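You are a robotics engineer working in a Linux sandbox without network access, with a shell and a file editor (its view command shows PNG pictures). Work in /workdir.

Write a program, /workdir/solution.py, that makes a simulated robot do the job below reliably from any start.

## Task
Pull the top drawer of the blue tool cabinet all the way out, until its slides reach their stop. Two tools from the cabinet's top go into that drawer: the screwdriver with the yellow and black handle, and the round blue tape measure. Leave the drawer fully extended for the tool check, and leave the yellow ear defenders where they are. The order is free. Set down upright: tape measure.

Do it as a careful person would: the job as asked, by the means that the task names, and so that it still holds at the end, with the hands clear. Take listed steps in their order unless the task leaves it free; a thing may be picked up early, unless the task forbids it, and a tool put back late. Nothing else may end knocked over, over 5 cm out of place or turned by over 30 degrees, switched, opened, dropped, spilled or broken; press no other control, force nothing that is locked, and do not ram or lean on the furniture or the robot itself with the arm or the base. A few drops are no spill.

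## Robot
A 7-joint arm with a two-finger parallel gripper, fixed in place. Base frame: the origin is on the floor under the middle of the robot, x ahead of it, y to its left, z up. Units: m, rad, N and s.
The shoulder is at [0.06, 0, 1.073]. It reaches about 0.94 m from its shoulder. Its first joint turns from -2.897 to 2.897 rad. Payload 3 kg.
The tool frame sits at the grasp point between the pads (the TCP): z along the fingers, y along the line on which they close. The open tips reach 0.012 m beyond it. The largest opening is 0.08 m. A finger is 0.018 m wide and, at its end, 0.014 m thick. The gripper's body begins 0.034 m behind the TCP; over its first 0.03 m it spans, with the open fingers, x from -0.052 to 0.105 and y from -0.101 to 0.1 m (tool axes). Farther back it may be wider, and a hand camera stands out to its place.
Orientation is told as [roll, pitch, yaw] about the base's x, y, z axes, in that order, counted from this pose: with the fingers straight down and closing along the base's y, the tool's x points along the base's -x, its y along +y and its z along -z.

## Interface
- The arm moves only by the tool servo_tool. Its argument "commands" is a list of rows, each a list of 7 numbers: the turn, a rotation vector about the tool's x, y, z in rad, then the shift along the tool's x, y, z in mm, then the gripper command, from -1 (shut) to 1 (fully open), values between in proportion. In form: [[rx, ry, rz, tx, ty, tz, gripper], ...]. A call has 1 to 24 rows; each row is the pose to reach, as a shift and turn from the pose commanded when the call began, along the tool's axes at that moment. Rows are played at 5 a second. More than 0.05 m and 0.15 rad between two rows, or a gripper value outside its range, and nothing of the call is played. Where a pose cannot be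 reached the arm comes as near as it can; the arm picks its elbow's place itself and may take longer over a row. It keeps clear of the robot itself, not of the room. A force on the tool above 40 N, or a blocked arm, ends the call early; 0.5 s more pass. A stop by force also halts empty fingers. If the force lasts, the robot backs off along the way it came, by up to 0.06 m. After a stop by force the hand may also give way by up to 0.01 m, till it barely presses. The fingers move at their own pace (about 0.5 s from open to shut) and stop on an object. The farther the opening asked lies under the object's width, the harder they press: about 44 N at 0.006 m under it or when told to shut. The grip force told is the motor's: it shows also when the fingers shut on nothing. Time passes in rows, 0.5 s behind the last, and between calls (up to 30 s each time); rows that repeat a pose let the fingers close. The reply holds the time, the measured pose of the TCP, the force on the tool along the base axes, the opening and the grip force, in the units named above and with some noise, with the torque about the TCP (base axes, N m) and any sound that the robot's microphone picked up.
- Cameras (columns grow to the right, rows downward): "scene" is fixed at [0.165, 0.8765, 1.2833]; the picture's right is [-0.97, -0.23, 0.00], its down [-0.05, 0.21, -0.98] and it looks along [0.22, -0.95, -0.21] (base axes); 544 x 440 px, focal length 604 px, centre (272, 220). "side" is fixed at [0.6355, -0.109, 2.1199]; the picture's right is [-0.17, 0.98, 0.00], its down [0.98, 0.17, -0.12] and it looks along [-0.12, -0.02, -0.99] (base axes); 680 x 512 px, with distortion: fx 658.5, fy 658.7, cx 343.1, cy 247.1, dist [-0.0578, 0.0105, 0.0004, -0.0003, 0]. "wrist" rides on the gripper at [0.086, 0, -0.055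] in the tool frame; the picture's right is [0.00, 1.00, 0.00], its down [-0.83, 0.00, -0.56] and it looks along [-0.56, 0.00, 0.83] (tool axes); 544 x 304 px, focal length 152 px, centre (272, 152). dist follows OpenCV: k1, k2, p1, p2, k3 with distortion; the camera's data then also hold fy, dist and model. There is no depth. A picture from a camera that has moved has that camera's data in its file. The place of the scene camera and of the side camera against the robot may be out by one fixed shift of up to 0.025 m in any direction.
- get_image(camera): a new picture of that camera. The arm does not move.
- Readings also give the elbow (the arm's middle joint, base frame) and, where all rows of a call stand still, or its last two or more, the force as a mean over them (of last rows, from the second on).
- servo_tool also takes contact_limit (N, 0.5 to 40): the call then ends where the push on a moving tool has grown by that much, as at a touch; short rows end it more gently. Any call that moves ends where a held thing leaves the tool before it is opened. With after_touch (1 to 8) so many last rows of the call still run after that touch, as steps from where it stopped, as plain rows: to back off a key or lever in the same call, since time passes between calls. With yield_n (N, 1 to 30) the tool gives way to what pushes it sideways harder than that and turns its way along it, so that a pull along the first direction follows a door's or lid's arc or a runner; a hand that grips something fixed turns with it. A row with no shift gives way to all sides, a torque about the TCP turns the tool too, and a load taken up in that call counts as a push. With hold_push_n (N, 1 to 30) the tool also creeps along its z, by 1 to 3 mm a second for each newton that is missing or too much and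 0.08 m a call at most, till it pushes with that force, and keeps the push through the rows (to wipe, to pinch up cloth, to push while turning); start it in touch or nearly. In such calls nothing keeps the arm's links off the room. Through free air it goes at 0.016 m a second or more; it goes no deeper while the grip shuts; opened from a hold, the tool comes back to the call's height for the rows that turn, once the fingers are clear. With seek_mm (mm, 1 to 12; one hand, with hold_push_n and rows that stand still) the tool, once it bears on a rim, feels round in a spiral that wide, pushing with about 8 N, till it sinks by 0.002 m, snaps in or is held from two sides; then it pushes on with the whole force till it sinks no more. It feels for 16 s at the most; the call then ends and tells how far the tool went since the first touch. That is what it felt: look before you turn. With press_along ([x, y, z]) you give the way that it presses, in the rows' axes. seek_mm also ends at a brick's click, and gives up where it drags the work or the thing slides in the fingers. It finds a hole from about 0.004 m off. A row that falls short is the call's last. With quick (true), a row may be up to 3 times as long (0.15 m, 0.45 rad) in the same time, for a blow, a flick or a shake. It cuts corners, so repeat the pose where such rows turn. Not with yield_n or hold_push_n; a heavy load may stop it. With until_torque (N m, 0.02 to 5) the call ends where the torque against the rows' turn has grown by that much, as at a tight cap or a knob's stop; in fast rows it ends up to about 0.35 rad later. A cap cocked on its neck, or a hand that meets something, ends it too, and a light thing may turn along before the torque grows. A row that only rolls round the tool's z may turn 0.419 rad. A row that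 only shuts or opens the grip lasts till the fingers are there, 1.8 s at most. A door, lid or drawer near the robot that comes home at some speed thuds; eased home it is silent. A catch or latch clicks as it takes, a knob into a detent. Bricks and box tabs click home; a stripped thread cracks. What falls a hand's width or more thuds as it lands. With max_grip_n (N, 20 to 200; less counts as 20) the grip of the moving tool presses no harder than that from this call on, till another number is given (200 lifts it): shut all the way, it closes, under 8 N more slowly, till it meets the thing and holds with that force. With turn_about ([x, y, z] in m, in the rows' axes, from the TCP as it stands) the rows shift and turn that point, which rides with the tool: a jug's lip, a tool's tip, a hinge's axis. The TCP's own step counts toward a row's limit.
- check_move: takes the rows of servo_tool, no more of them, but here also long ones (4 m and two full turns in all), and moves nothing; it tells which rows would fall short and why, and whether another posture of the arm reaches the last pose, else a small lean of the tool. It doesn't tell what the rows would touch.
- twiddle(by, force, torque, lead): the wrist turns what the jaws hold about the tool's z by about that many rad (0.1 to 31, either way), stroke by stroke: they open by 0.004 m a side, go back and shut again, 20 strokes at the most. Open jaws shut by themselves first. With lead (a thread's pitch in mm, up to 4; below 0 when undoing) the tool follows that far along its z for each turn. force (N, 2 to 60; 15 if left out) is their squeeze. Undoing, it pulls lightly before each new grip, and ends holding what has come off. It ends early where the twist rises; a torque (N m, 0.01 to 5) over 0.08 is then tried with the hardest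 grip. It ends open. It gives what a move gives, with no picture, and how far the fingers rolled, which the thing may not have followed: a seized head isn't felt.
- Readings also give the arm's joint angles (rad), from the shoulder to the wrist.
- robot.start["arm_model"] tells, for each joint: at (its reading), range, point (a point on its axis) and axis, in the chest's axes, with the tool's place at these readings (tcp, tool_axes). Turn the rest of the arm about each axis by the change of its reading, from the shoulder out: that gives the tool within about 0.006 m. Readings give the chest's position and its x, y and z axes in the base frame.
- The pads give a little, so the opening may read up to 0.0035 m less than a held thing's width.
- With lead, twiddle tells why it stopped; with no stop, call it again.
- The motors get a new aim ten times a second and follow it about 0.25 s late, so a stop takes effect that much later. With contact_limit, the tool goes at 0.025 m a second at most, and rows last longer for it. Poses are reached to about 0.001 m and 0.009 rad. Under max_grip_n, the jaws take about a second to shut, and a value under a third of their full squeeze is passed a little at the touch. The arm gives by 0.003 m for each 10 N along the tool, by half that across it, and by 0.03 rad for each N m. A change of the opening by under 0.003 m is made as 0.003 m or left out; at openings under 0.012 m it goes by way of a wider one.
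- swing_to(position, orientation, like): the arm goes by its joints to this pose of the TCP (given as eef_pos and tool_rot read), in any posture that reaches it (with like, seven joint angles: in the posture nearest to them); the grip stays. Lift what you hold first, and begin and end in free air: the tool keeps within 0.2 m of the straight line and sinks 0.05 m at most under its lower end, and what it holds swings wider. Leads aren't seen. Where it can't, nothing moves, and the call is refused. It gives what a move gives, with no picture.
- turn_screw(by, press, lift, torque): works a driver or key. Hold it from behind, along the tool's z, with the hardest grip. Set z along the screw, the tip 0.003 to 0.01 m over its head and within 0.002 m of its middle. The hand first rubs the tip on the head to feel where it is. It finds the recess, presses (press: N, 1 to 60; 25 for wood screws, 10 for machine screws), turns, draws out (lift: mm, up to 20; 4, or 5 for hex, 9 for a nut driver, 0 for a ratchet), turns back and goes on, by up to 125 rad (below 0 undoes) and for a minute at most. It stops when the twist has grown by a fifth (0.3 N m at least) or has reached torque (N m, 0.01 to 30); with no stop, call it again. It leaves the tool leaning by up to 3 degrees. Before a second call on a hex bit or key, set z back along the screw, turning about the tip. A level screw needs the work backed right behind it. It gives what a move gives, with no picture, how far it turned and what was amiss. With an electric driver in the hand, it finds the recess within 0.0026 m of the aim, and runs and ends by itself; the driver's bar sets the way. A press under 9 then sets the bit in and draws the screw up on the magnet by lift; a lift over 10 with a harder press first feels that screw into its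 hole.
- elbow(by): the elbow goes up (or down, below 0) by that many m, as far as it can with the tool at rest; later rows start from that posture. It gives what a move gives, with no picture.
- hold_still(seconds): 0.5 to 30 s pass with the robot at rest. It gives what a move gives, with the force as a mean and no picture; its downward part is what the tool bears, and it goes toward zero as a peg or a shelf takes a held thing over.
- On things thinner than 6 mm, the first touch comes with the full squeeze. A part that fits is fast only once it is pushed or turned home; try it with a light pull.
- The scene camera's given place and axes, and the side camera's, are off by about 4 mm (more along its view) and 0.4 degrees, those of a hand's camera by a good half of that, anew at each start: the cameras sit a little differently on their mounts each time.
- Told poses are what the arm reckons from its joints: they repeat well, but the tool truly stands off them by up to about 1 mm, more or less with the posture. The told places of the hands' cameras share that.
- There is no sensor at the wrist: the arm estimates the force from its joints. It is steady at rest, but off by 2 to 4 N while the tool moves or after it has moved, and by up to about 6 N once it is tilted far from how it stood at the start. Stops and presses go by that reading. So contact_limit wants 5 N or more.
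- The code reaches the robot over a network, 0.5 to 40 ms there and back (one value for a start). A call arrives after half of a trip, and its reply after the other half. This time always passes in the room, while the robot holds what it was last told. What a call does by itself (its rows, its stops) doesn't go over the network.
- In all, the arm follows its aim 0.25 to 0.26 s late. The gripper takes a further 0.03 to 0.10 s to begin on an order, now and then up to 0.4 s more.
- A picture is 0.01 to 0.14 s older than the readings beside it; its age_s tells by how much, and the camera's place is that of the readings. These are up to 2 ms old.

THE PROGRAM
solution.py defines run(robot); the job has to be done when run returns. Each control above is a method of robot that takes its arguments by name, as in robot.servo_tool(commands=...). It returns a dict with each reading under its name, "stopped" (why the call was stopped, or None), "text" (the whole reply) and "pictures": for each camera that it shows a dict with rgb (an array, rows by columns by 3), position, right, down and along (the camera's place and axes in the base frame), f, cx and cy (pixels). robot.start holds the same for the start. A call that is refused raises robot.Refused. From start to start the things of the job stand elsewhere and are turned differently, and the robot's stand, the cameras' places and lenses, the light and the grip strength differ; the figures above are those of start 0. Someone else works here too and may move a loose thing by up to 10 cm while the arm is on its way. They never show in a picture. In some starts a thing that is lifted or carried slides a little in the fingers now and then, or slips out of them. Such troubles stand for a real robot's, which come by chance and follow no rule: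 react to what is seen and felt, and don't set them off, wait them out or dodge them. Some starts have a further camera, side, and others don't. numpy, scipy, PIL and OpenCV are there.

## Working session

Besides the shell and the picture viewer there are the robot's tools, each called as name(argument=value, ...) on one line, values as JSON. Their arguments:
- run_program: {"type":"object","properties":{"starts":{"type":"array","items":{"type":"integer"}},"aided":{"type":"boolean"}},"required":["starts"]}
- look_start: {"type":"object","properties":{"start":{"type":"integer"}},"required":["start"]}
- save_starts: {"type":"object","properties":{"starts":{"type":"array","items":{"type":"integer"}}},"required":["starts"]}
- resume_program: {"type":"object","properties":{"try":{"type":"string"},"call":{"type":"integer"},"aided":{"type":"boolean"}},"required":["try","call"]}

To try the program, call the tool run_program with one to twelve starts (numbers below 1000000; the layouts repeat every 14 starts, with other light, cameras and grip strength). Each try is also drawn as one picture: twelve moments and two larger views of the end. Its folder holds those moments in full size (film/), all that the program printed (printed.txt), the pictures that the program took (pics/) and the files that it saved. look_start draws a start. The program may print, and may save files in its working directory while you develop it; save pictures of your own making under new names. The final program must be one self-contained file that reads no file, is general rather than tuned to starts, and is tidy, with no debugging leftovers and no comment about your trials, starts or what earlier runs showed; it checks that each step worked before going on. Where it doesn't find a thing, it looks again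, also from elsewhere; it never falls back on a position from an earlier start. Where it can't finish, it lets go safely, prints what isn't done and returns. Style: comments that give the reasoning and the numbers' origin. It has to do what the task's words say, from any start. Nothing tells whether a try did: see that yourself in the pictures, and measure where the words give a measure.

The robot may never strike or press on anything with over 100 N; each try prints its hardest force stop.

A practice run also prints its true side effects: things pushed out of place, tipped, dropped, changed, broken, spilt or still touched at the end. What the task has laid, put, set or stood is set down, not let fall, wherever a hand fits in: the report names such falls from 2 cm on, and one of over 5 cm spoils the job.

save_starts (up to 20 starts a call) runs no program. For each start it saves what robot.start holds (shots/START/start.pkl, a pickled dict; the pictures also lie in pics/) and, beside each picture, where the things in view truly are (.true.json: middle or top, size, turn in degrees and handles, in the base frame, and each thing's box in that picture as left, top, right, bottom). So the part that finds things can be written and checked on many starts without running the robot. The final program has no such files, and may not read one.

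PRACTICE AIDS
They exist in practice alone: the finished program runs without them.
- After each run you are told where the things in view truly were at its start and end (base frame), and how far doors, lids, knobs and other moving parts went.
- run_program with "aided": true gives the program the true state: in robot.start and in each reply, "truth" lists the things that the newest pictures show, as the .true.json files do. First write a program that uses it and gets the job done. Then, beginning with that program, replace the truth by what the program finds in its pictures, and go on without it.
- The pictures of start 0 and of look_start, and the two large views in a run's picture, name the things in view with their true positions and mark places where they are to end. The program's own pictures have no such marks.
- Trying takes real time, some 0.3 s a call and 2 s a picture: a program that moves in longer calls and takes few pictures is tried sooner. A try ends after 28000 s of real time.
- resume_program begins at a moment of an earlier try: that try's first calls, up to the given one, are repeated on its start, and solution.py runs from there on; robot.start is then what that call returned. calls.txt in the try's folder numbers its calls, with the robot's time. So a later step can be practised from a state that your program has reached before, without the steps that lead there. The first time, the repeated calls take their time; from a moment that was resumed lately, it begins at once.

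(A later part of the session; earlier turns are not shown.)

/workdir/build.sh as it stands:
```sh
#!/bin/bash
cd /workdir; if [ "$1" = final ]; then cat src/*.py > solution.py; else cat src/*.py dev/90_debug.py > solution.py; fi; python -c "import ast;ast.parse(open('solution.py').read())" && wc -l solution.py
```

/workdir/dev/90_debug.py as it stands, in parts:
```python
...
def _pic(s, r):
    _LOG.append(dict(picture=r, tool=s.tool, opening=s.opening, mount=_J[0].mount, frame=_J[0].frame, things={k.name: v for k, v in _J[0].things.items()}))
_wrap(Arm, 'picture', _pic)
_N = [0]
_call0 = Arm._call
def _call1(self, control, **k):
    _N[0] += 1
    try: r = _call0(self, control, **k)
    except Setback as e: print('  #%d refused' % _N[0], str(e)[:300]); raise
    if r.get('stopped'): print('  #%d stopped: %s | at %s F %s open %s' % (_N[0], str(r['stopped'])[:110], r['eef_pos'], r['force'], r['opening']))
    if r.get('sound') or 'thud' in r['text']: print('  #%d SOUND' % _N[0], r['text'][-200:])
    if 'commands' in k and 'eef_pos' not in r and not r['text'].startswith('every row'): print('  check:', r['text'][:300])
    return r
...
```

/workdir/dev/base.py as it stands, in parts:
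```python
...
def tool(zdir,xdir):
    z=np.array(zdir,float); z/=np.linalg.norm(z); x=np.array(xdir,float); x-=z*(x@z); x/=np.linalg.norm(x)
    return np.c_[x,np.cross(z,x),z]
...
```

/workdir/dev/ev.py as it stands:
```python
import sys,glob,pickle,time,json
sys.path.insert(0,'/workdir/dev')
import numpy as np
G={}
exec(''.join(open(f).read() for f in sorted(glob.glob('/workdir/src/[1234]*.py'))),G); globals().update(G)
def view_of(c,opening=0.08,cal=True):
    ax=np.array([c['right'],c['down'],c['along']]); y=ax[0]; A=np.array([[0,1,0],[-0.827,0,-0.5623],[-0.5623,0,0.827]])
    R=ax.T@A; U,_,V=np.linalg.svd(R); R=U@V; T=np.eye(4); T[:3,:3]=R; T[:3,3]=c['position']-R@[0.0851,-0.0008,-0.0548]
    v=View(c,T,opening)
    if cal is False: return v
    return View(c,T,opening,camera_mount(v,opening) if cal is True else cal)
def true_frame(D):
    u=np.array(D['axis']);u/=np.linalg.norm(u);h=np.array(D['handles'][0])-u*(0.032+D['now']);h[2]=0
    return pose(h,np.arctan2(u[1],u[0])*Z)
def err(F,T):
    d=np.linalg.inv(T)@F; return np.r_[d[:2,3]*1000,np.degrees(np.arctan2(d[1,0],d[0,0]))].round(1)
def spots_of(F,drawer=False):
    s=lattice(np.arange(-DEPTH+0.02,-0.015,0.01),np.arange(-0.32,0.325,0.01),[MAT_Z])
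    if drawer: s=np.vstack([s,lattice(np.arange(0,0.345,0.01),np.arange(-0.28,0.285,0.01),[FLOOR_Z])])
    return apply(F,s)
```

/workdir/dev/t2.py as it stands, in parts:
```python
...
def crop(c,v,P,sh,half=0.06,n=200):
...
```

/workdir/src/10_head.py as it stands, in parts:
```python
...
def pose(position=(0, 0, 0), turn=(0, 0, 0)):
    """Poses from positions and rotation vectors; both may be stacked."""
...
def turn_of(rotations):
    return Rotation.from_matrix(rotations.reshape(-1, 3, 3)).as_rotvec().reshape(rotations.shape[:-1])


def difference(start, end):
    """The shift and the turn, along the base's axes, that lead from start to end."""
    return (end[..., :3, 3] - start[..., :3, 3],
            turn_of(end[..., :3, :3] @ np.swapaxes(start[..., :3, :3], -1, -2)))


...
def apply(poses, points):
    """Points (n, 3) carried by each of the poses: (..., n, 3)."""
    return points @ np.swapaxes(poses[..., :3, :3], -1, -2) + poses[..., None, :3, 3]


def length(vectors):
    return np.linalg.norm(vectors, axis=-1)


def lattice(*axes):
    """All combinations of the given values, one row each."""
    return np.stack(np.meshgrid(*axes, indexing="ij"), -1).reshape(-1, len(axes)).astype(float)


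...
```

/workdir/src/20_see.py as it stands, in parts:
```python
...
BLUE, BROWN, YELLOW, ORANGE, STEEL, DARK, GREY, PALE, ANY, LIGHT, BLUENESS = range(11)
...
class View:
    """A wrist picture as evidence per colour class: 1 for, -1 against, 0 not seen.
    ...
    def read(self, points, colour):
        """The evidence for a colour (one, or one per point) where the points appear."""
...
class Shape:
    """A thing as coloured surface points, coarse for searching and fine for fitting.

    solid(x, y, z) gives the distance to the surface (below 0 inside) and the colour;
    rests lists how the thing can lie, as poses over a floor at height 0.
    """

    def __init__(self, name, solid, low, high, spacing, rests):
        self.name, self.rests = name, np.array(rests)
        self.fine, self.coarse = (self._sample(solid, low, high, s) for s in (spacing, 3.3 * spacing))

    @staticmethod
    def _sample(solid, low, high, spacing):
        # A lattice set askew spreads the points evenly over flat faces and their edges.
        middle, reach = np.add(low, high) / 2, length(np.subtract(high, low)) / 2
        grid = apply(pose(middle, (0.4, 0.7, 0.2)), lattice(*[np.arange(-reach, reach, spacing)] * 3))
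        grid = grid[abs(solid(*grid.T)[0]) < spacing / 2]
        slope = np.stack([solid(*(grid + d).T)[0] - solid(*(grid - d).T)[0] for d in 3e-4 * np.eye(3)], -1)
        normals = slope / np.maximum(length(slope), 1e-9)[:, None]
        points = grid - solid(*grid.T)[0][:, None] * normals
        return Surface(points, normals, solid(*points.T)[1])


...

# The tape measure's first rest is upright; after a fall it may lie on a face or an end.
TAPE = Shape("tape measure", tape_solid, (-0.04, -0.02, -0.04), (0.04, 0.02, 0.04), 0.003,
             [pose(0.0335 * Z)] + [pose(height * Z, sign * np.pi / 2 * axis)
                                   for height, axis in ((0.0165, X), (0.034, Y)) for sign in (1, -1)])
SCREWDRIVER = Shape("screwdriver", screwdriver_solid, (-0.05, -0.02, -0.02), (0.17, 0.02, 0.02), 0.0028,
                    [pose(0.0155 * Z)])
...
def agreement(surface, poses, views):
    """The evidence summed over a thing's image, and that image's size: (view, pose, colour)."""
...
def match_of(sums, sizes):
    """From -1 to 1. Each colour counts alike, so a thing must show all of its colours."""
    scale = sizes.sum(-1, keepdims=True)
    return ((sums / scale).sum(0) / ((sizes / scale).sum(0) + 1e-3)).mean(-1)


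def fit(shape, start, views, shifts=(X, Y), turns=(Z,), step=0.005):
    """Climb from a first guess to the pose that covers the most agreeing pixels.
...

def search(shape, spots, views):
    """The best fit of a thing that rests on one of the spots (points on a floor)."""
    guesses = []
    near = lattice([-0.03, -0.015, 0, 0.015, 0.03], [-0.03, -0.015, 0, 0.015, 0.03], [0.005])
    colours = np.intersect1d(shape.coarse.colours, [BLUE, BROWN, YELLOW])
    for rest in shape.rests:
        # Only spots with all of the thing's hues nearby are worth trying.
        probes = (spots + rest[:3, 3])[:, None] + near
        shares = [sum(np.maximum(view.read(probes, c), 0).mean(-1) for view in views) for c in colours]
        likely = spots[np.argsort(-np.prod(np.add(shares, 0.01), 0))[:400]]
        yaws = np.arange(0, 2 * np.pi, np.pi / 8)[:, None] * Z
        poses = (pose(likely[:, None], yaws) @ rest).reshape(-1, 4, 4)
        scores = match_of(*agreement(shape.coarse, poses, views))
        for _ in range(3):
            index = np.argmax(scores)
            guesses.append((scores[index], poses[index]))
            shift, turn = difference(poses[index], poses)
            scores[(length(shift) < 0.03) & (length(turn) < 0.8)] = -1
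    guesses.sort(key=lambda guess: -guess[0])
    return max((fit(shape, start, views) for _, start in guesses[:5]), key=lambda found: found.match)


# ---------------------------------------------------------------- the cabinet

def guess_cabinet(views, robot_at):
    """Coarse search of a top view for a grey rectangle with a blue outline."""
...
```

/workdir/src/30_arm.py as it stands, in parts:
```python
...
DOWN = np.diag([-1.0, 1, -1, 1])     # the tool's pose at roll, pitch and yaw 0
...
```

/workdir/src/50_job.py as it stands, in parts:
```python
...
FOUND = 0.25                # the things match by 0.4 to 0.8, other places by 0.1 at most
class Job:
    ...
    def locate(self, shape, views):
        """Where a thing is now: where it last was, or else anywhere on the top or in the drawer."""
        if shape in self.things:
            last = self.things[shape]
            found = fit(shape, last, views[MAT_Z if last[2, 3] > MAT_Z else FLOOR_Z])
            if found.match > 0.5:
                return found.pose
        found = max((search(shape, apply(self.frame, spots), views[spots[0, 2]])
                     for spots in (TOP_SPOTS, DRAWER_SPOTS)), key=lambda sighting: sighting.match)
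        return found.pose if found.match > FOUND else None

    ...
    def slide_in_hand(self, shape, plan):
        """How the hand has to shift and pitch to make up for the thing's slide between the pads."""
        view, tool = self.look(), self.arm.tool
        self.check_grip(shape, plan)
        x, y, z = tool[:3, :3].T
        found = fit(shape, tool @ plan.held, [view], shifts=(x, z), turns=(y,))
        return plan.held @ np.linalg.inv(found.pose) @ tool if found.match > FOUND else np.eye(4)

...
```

```bash
cd /workdir && cat > dev/h1.py <<'EOF'
from t2 import *
L=pickle.load(open(f'/workdir/runs/{sys.argv[1]}/log.pkl','rb'))
out=[]
for i,l in enumerate(L):
    if l['opening']<0.07:
        print(i,l['opening'])
        im=(255*(l['picture']['rgb']/255.)**0.7).astype(np.uint8)[60:304,150:400]
        out.append(cv2.resize(im,None,fx=2,fy=2,interpolation=cv2.INTER_CUBIC)[...,::-1])
while len(out)%3: out.append(0*out[0])
cv2.imwrite('/workdir/pics/z.png',np.vstack([np.hstack(out[i:i+3]) for i in range(0,len(out),3)]))
EOF
cd dev && python h1.py 008_start1
```

```text
4 0.0598
5 0.0598
6 0.0598
7 0.0598
8 0.0598
9 0.0598
10 0.0598
11 0.0598
12 0.0598
13 0.0598
14 0.0598
15 0.0598
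16 0.0508
17 0.031
18 0.031
43 0.0619
44 0.0321
45 0.0319
```

View /workdir/pics/z.png

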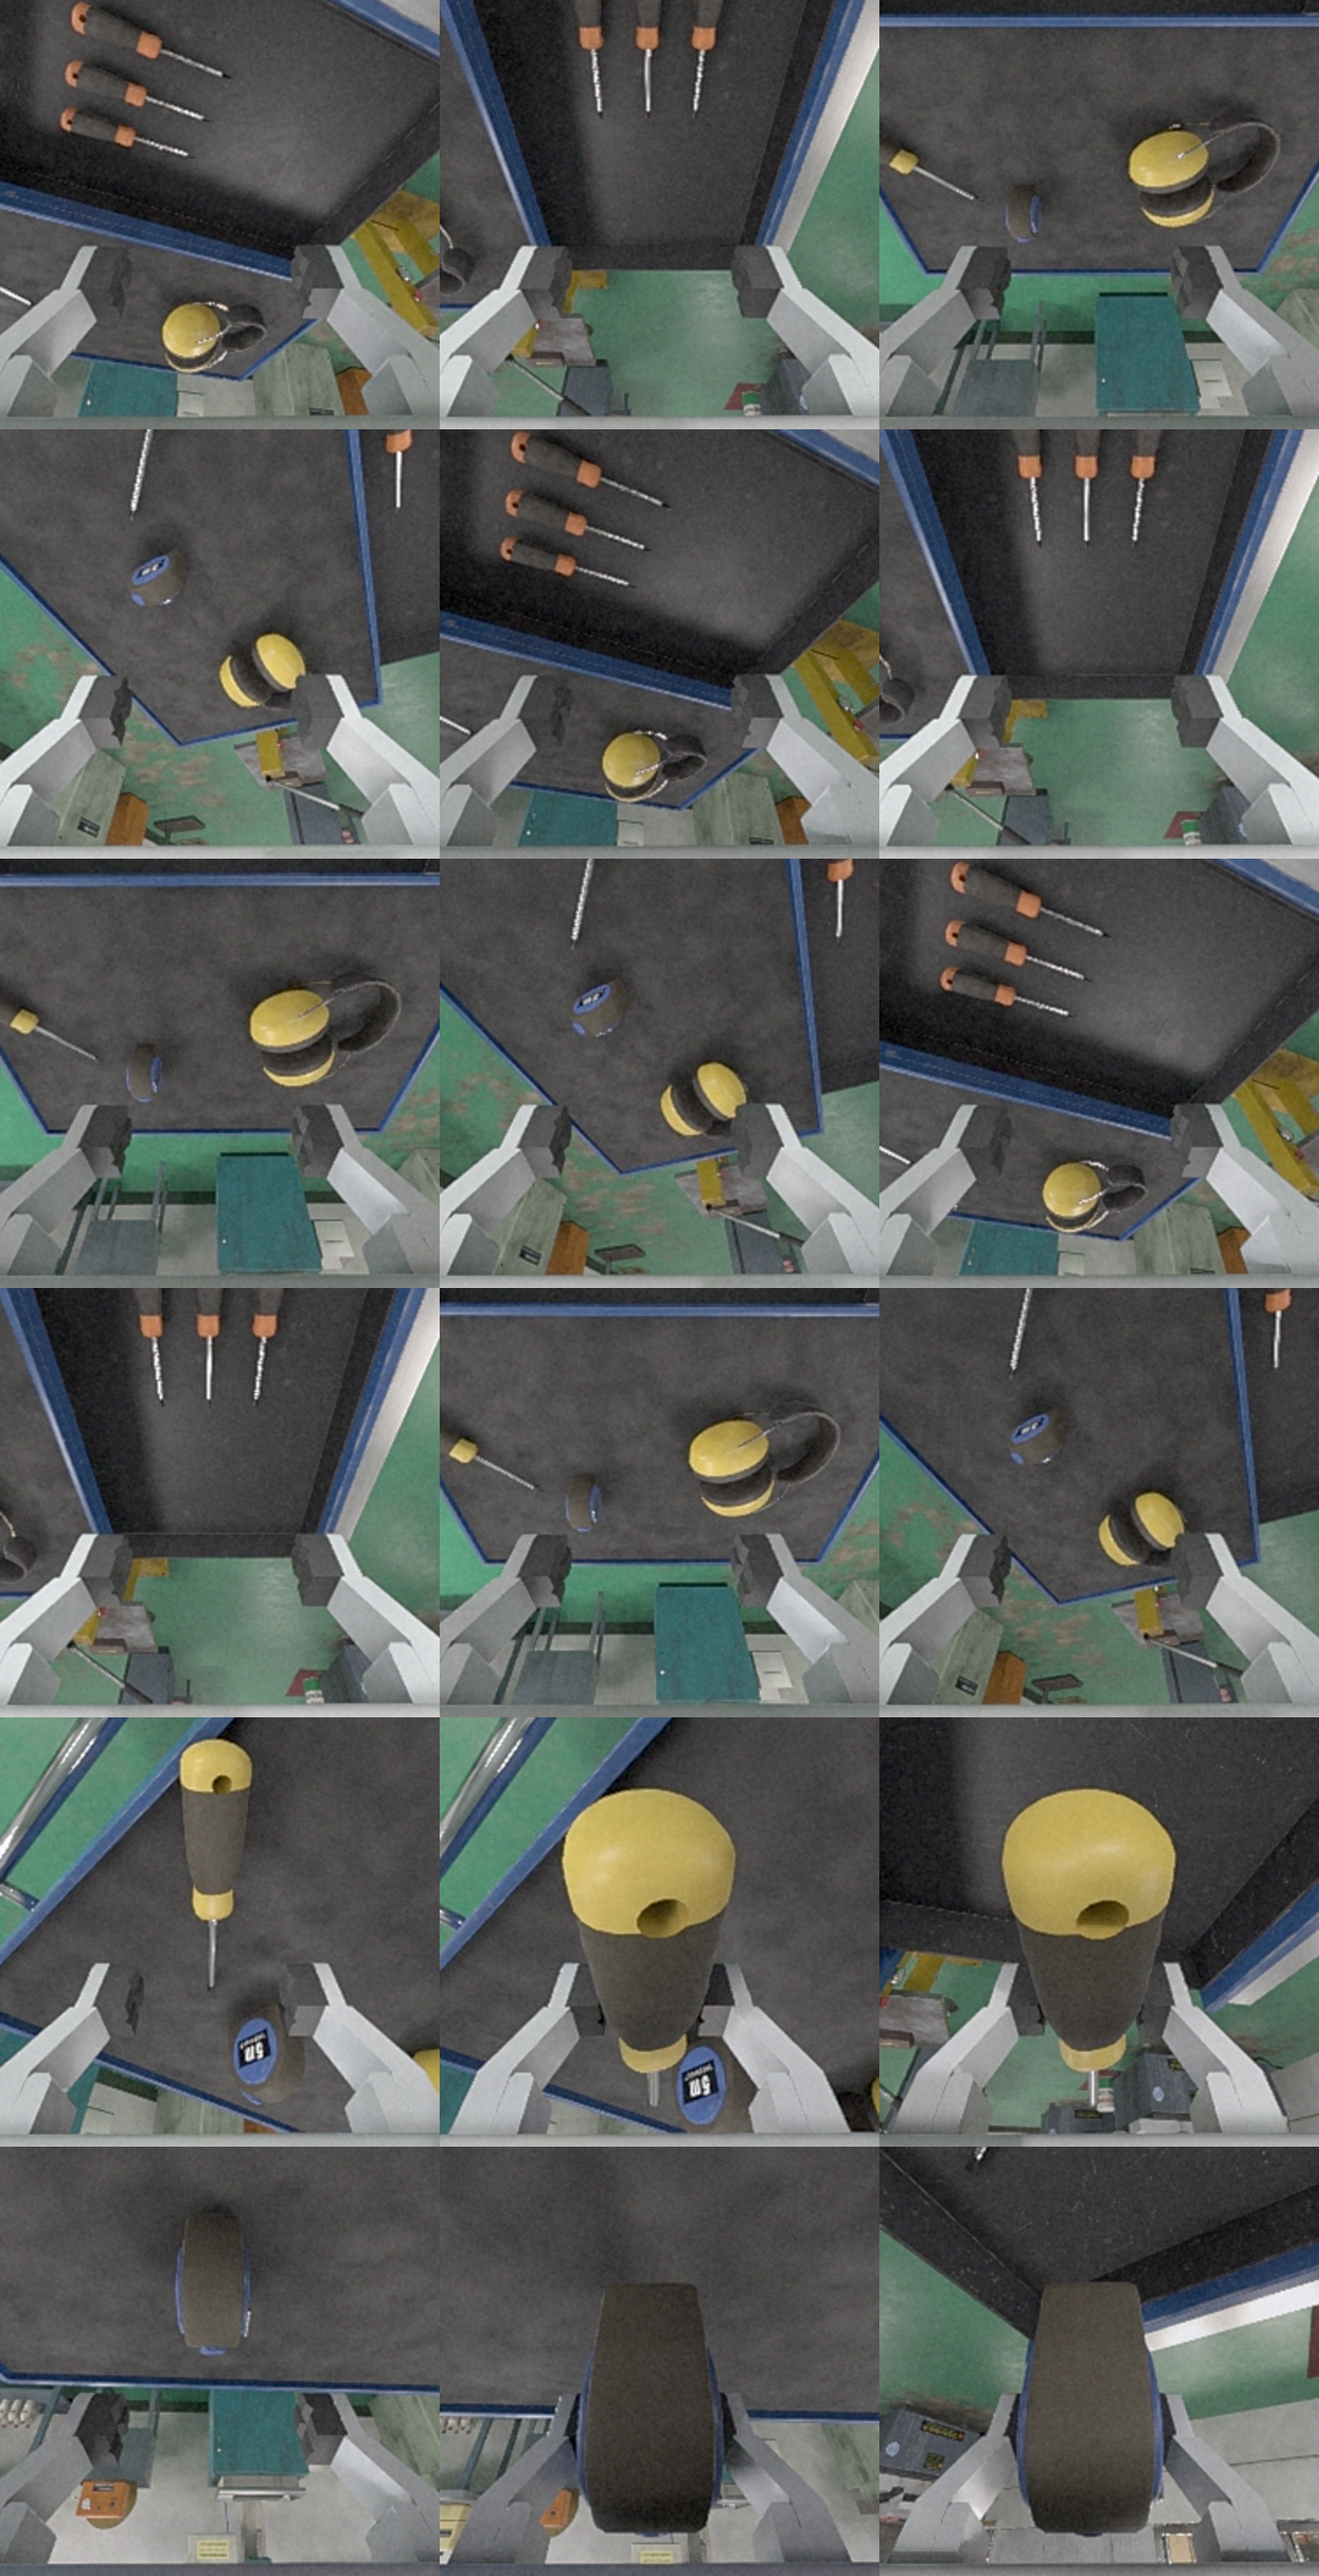

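```bash
cd /workdir && cat > dev/h2.py <<'EOF'
from t2 import *
np.set_printoptions(precision=2,suppress=True,linewidth=200)
L=pickle.load(open(f'/workdir/runs/008_start1/log.pkl','rb'))
out=[]
for i,sh,pitch,along,rise,spin in ((17,SCREWDRIVER,0,0.02,0.002,0),(18,SCREWDRIVER,0,0.02,0.002,0),(44,TAPE,-np.pi/12,0,0.01,0),(45,TAPE,-np.pi/12,0,0.01,0)):
    l=L[i]; v=View(l['picture'],l['tool'],l['opening'],l['mount'])
    up=pose(along*X,spin*Z)@DOWN@pose(turn=pitch*Y)@pose(-rise*Z); print(up[:3,2],up[:3,3])
    P=l['tool']@np.linalg.inv(up); x,y,z=l['tool'][:3,:3].T
    s,n=agreement(sh.fine,P,[v]); print(s/n,n/n.sum())
    f=fit(sh,P,[v],shifts=(x,z),turns=(y,)); d=np.linalg.inv(P)@f.pose; print(f.match,d[:3,3]*1000,np.degrees(turn_of(d[:3,:3])))
    out+= [crop(l['picture'],v,P,sh,0.08,330),crop(l['picture'],v,f.pose,sh,0.08,330)[660:]]
cv2.imwrite('/workdir/pics/z.png',np.hstack([np.vstack(out[i:i+2]) for i in range(0,8,2)]))
EOF
cd dev && python h2.py
```

```text
[ 0.  0. -1.] [0.02 0.   0.  ]
[[ 0.29  0.94 -0.1 ]] [[0.47 0.51 0.02]]
0.44907894261992 [-3.44 -0.    4.06] [-0.    5.82 -0.  ]
[ 0.  0. -1.] [0.02 0.   0.  ]
[[ 0.28  0.93 -0.24]] [[0.48 0.51 0.02]]
0.38725667114128143 [-4.38  0.    5.31] [-0.    6.71 -0.  ]
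[ 0.26  0.   -0.97] [-0.    0.    0.01]
[[-0.93  0.67]] [[0.01 0.99]]
0.037572899365865164 [ 4.21  0.   -2.43] [ 0.   14.32 -0.  ]
[ 0.26  0.   -0.97] [-0.    0.    0.01]
[[-1.    0.77]] [[0.01 0.99]]
-0.03557295914187181 [-0.6   0.   -0.16] [-0.    1.34 -0.  ]
```

View /workdir/pics/z.png

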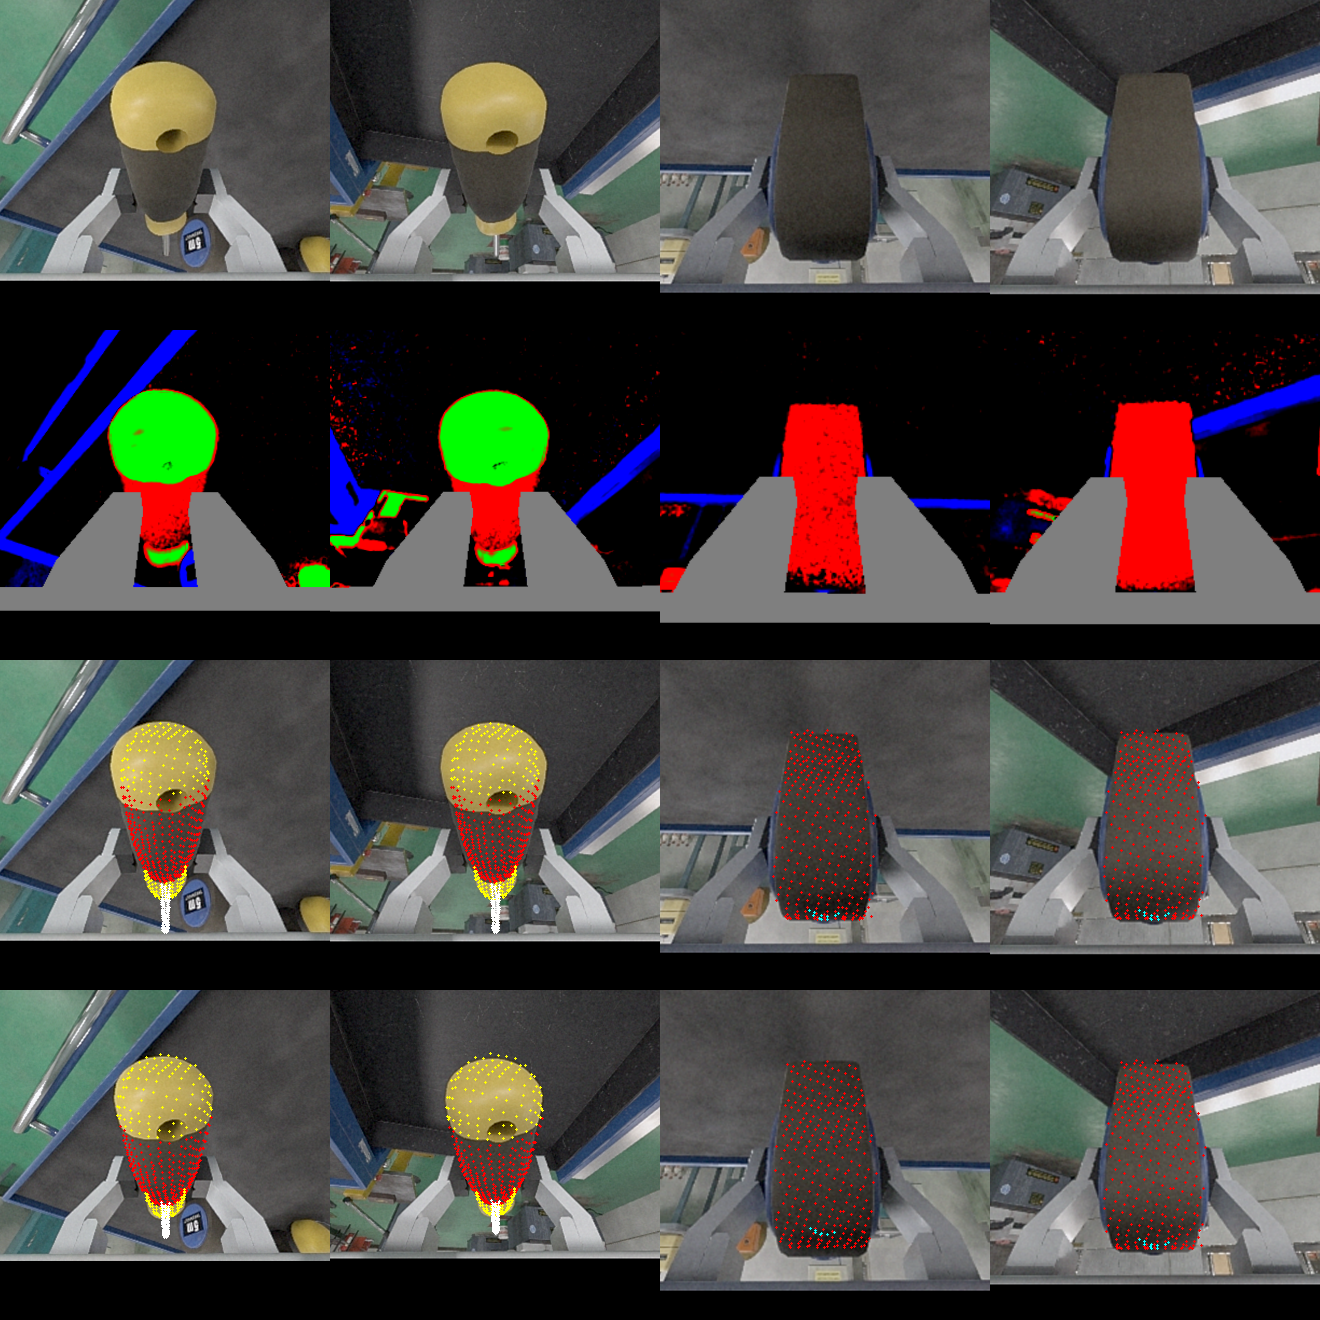

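```bash
cd /workdir && python - <<'EOF'
import re
p='src/20_see.py'; s=open(p).read()
old=s[s.index('def search(shape'):s.index('# ---------------------------------------------------------------- the cabinet')]
new='''def search(shape, spots, views):
    """The best fit of a thing that rests on one of the spots (points on a floor)."""
    near = lattice([-0.03, -0.015, 0, 0.015, 0.03], [-0.03, -0.015, 0, 0.015, 0.03], [0.005])
    colours = np.intersect1d(shape.coarse.colours, [BLUE, BROWN, YELLOW])
    yaws = np.arange(0, 2 * np.pi, np.pi / 8)[:, None] * Z
    sightings = []
    for rest, odds in zip(shape.rests, shape.odds):
        # Only spots with all of the thing's hues nearby are worth trying.
        probes = (spots + rest[:3, 3])[:, None] + near
        shares = [sum(np.maximum(view.read(probes, c), 0).mean(-1) for view in views) for c in colours]
        likely = spots[np.argsort(-np.prod(np.add(shares, 0.01), 0))[:400]]
        poses = (pose(likely[:, None], yaws) @ rest).reshape(-1, 4, 4)
        scores = match_of(*agreement(shape.coarse, poses, views))
        for _ in range(3):
            start = poses[np.argmax(scores)]
            found = fit(shape, start, views)
            sightings.append((found.match + odds, found))
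            if found.match < 0:
                break
            shift, turn = difference(start, poses)
            scores[(length(shift) < 0.03) & (length(turn) < 0.8)] = -1
    return max(sightings, key=lambda rated: rated[0])[1]


'''
s=s.replace(old,new)
s=s.replace('''    rests lists how the thing can lie, as poses over a floor at height 0.
    """

    def __init__(self, name, solid, low, high, spacing, rests):
        self.name, self.rests = name, np.array(rests)
''','''    rests lists how the thing can lie, as poses over a floor at height 0, and odds
    what is added to the match of each when they are compared.
    """

    def __init__(self, name, solid, low, high, spacing, rests, odds=(0,)):
        self.name, self.rests, self.odds = name, np.array(rests), odds
''')
s=s.replace('''# The tape measure's first rest is upright; after a fall it may lie on a face or an end.
''','''# The tape measure's first rest is upright; after a fall it may lie on a face or, rarely, on an
# end. Being round, it looks much the same on an end as upright, so an end needs a clear lead.
''')
s=s.replace('''for height, axis in ((0.0165, X), (0.034, Y)) for sign in (1, -1)])''','''for height, axis in ((0.0165, X), (0.034, Y)) for sign in (1, -1)],
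             odds=(0, 0, 0, -0.15, -0.15))''')
open(p,'w').write(s)
p='src/50_job.py'; s=open(p).read()
s=s.replace("if found.match > 0.5:","if found.match > 0.42:")
s=s.replace("return plan.held @ np.linalg.inv(found.pose) @ tool if found.match > FOUND else np.eye(4)","return np.eye(4)")
open(p,'w').write(s)
p='dev/90_debug.py'; s=open(p).read()
s=s.replace('''    if r.get('stopped'):''','''    if r.get('truth'):
        _TR[:] = [r['truth']]
        if self.jaws == 0:
            for t in (r['truth']['things'] if isinstance(r['truth'], dict) else r['truth']):
                if t['name'] in ('tape measure', 'flat screwdriver') and np.linalg.norm(np.array(t['centre']) - self.tool[:3, 3]) < 0.09 and 'pictures' in r and r['pictures']:
                    T = self.tool if 'eef_pos' not in r else pose(r['eef_pos'], Rotation.from_euler("xyz", r["tool_rot"]).as_rotvec()) @ DOWN
                    print('     #%d true in hand' % _N[0], t['name'], apply(np.linalg.inv(T), np.array([t['centre']] + t.get('handles', []))).ravel() * 1000, {k: v for k, v in t.items() if k not in ('name', 'centre', 'handles', 'box', 'size', 'boxes')})
    if r.get('stopped'):''').replace("_N = [0]","_N, _TR = [0], [None]").replace("_LOG.append(dict(picture=r,","_LOG.append(dict(truth=_TR[0], picture=r,")
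open(p,'w').write(s)
EOF
./build.sh; cat summ.py | head -30; cat shots/0/pics/*wrist.true.json | head -60
```

```text
1277 solution.py
import pickle,json,sys,glob,os
import numpy as np
for i in map(int,sys.argv[1:]):
    s=pickle.load(open(f'shots/{i}/start.pkl','rb'))
    th={}
    for f in glob.glob(f'shots/{i}/pics/*.true.json'):
        for t in json.load(open(f))['things']: th[t['name']]=t
    print('==',i,s['eef_pos'],s['tool_rot'],s['chest position'],list(s['pictures']), [ (c,p['rgb'].shape[:2],p['f'],np.round(p['position'],2).tolist(), p.get('model')) for c,p in s['pictures'].items()])
    for n,t in th.items():
        print('   ',{k:v for k,v in t.items() if k not in('box','moves')})
{"time_s": 0.0, "things": [{"name": "top tool cabinet drawer", "centre": [0.722, -0.227, 0.872], "handles": [[0.607, -0.112, 0.912]], "moves": "slides", "axis": [-0.71, 0.71, 0.0], "now": 0.0, "shut_open": [0.0, 0.375], "box": [102, 67, 317, 218]}, {"name": "flat screwdriver", "centre": [0.785, -0.404, 0.975], "size": [0.214, 0.034, 0.031], "yaw": -29.0, "tilt": 0, "foot_top_z": [0.96, 0.991], "handles": [[0.732, -0.375, 0.975]], "box": [147, 195, 164, 233]}, {"name": "tape measure", "centre": [0.645, -0.444, 0.993], "size": [0.072, 0.032, 0.067], "yaw": 46.0, "tilt": 1, "foot_top_z": [0.96, 1.027], "box": [79, 171, 133, 209]}]}
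```

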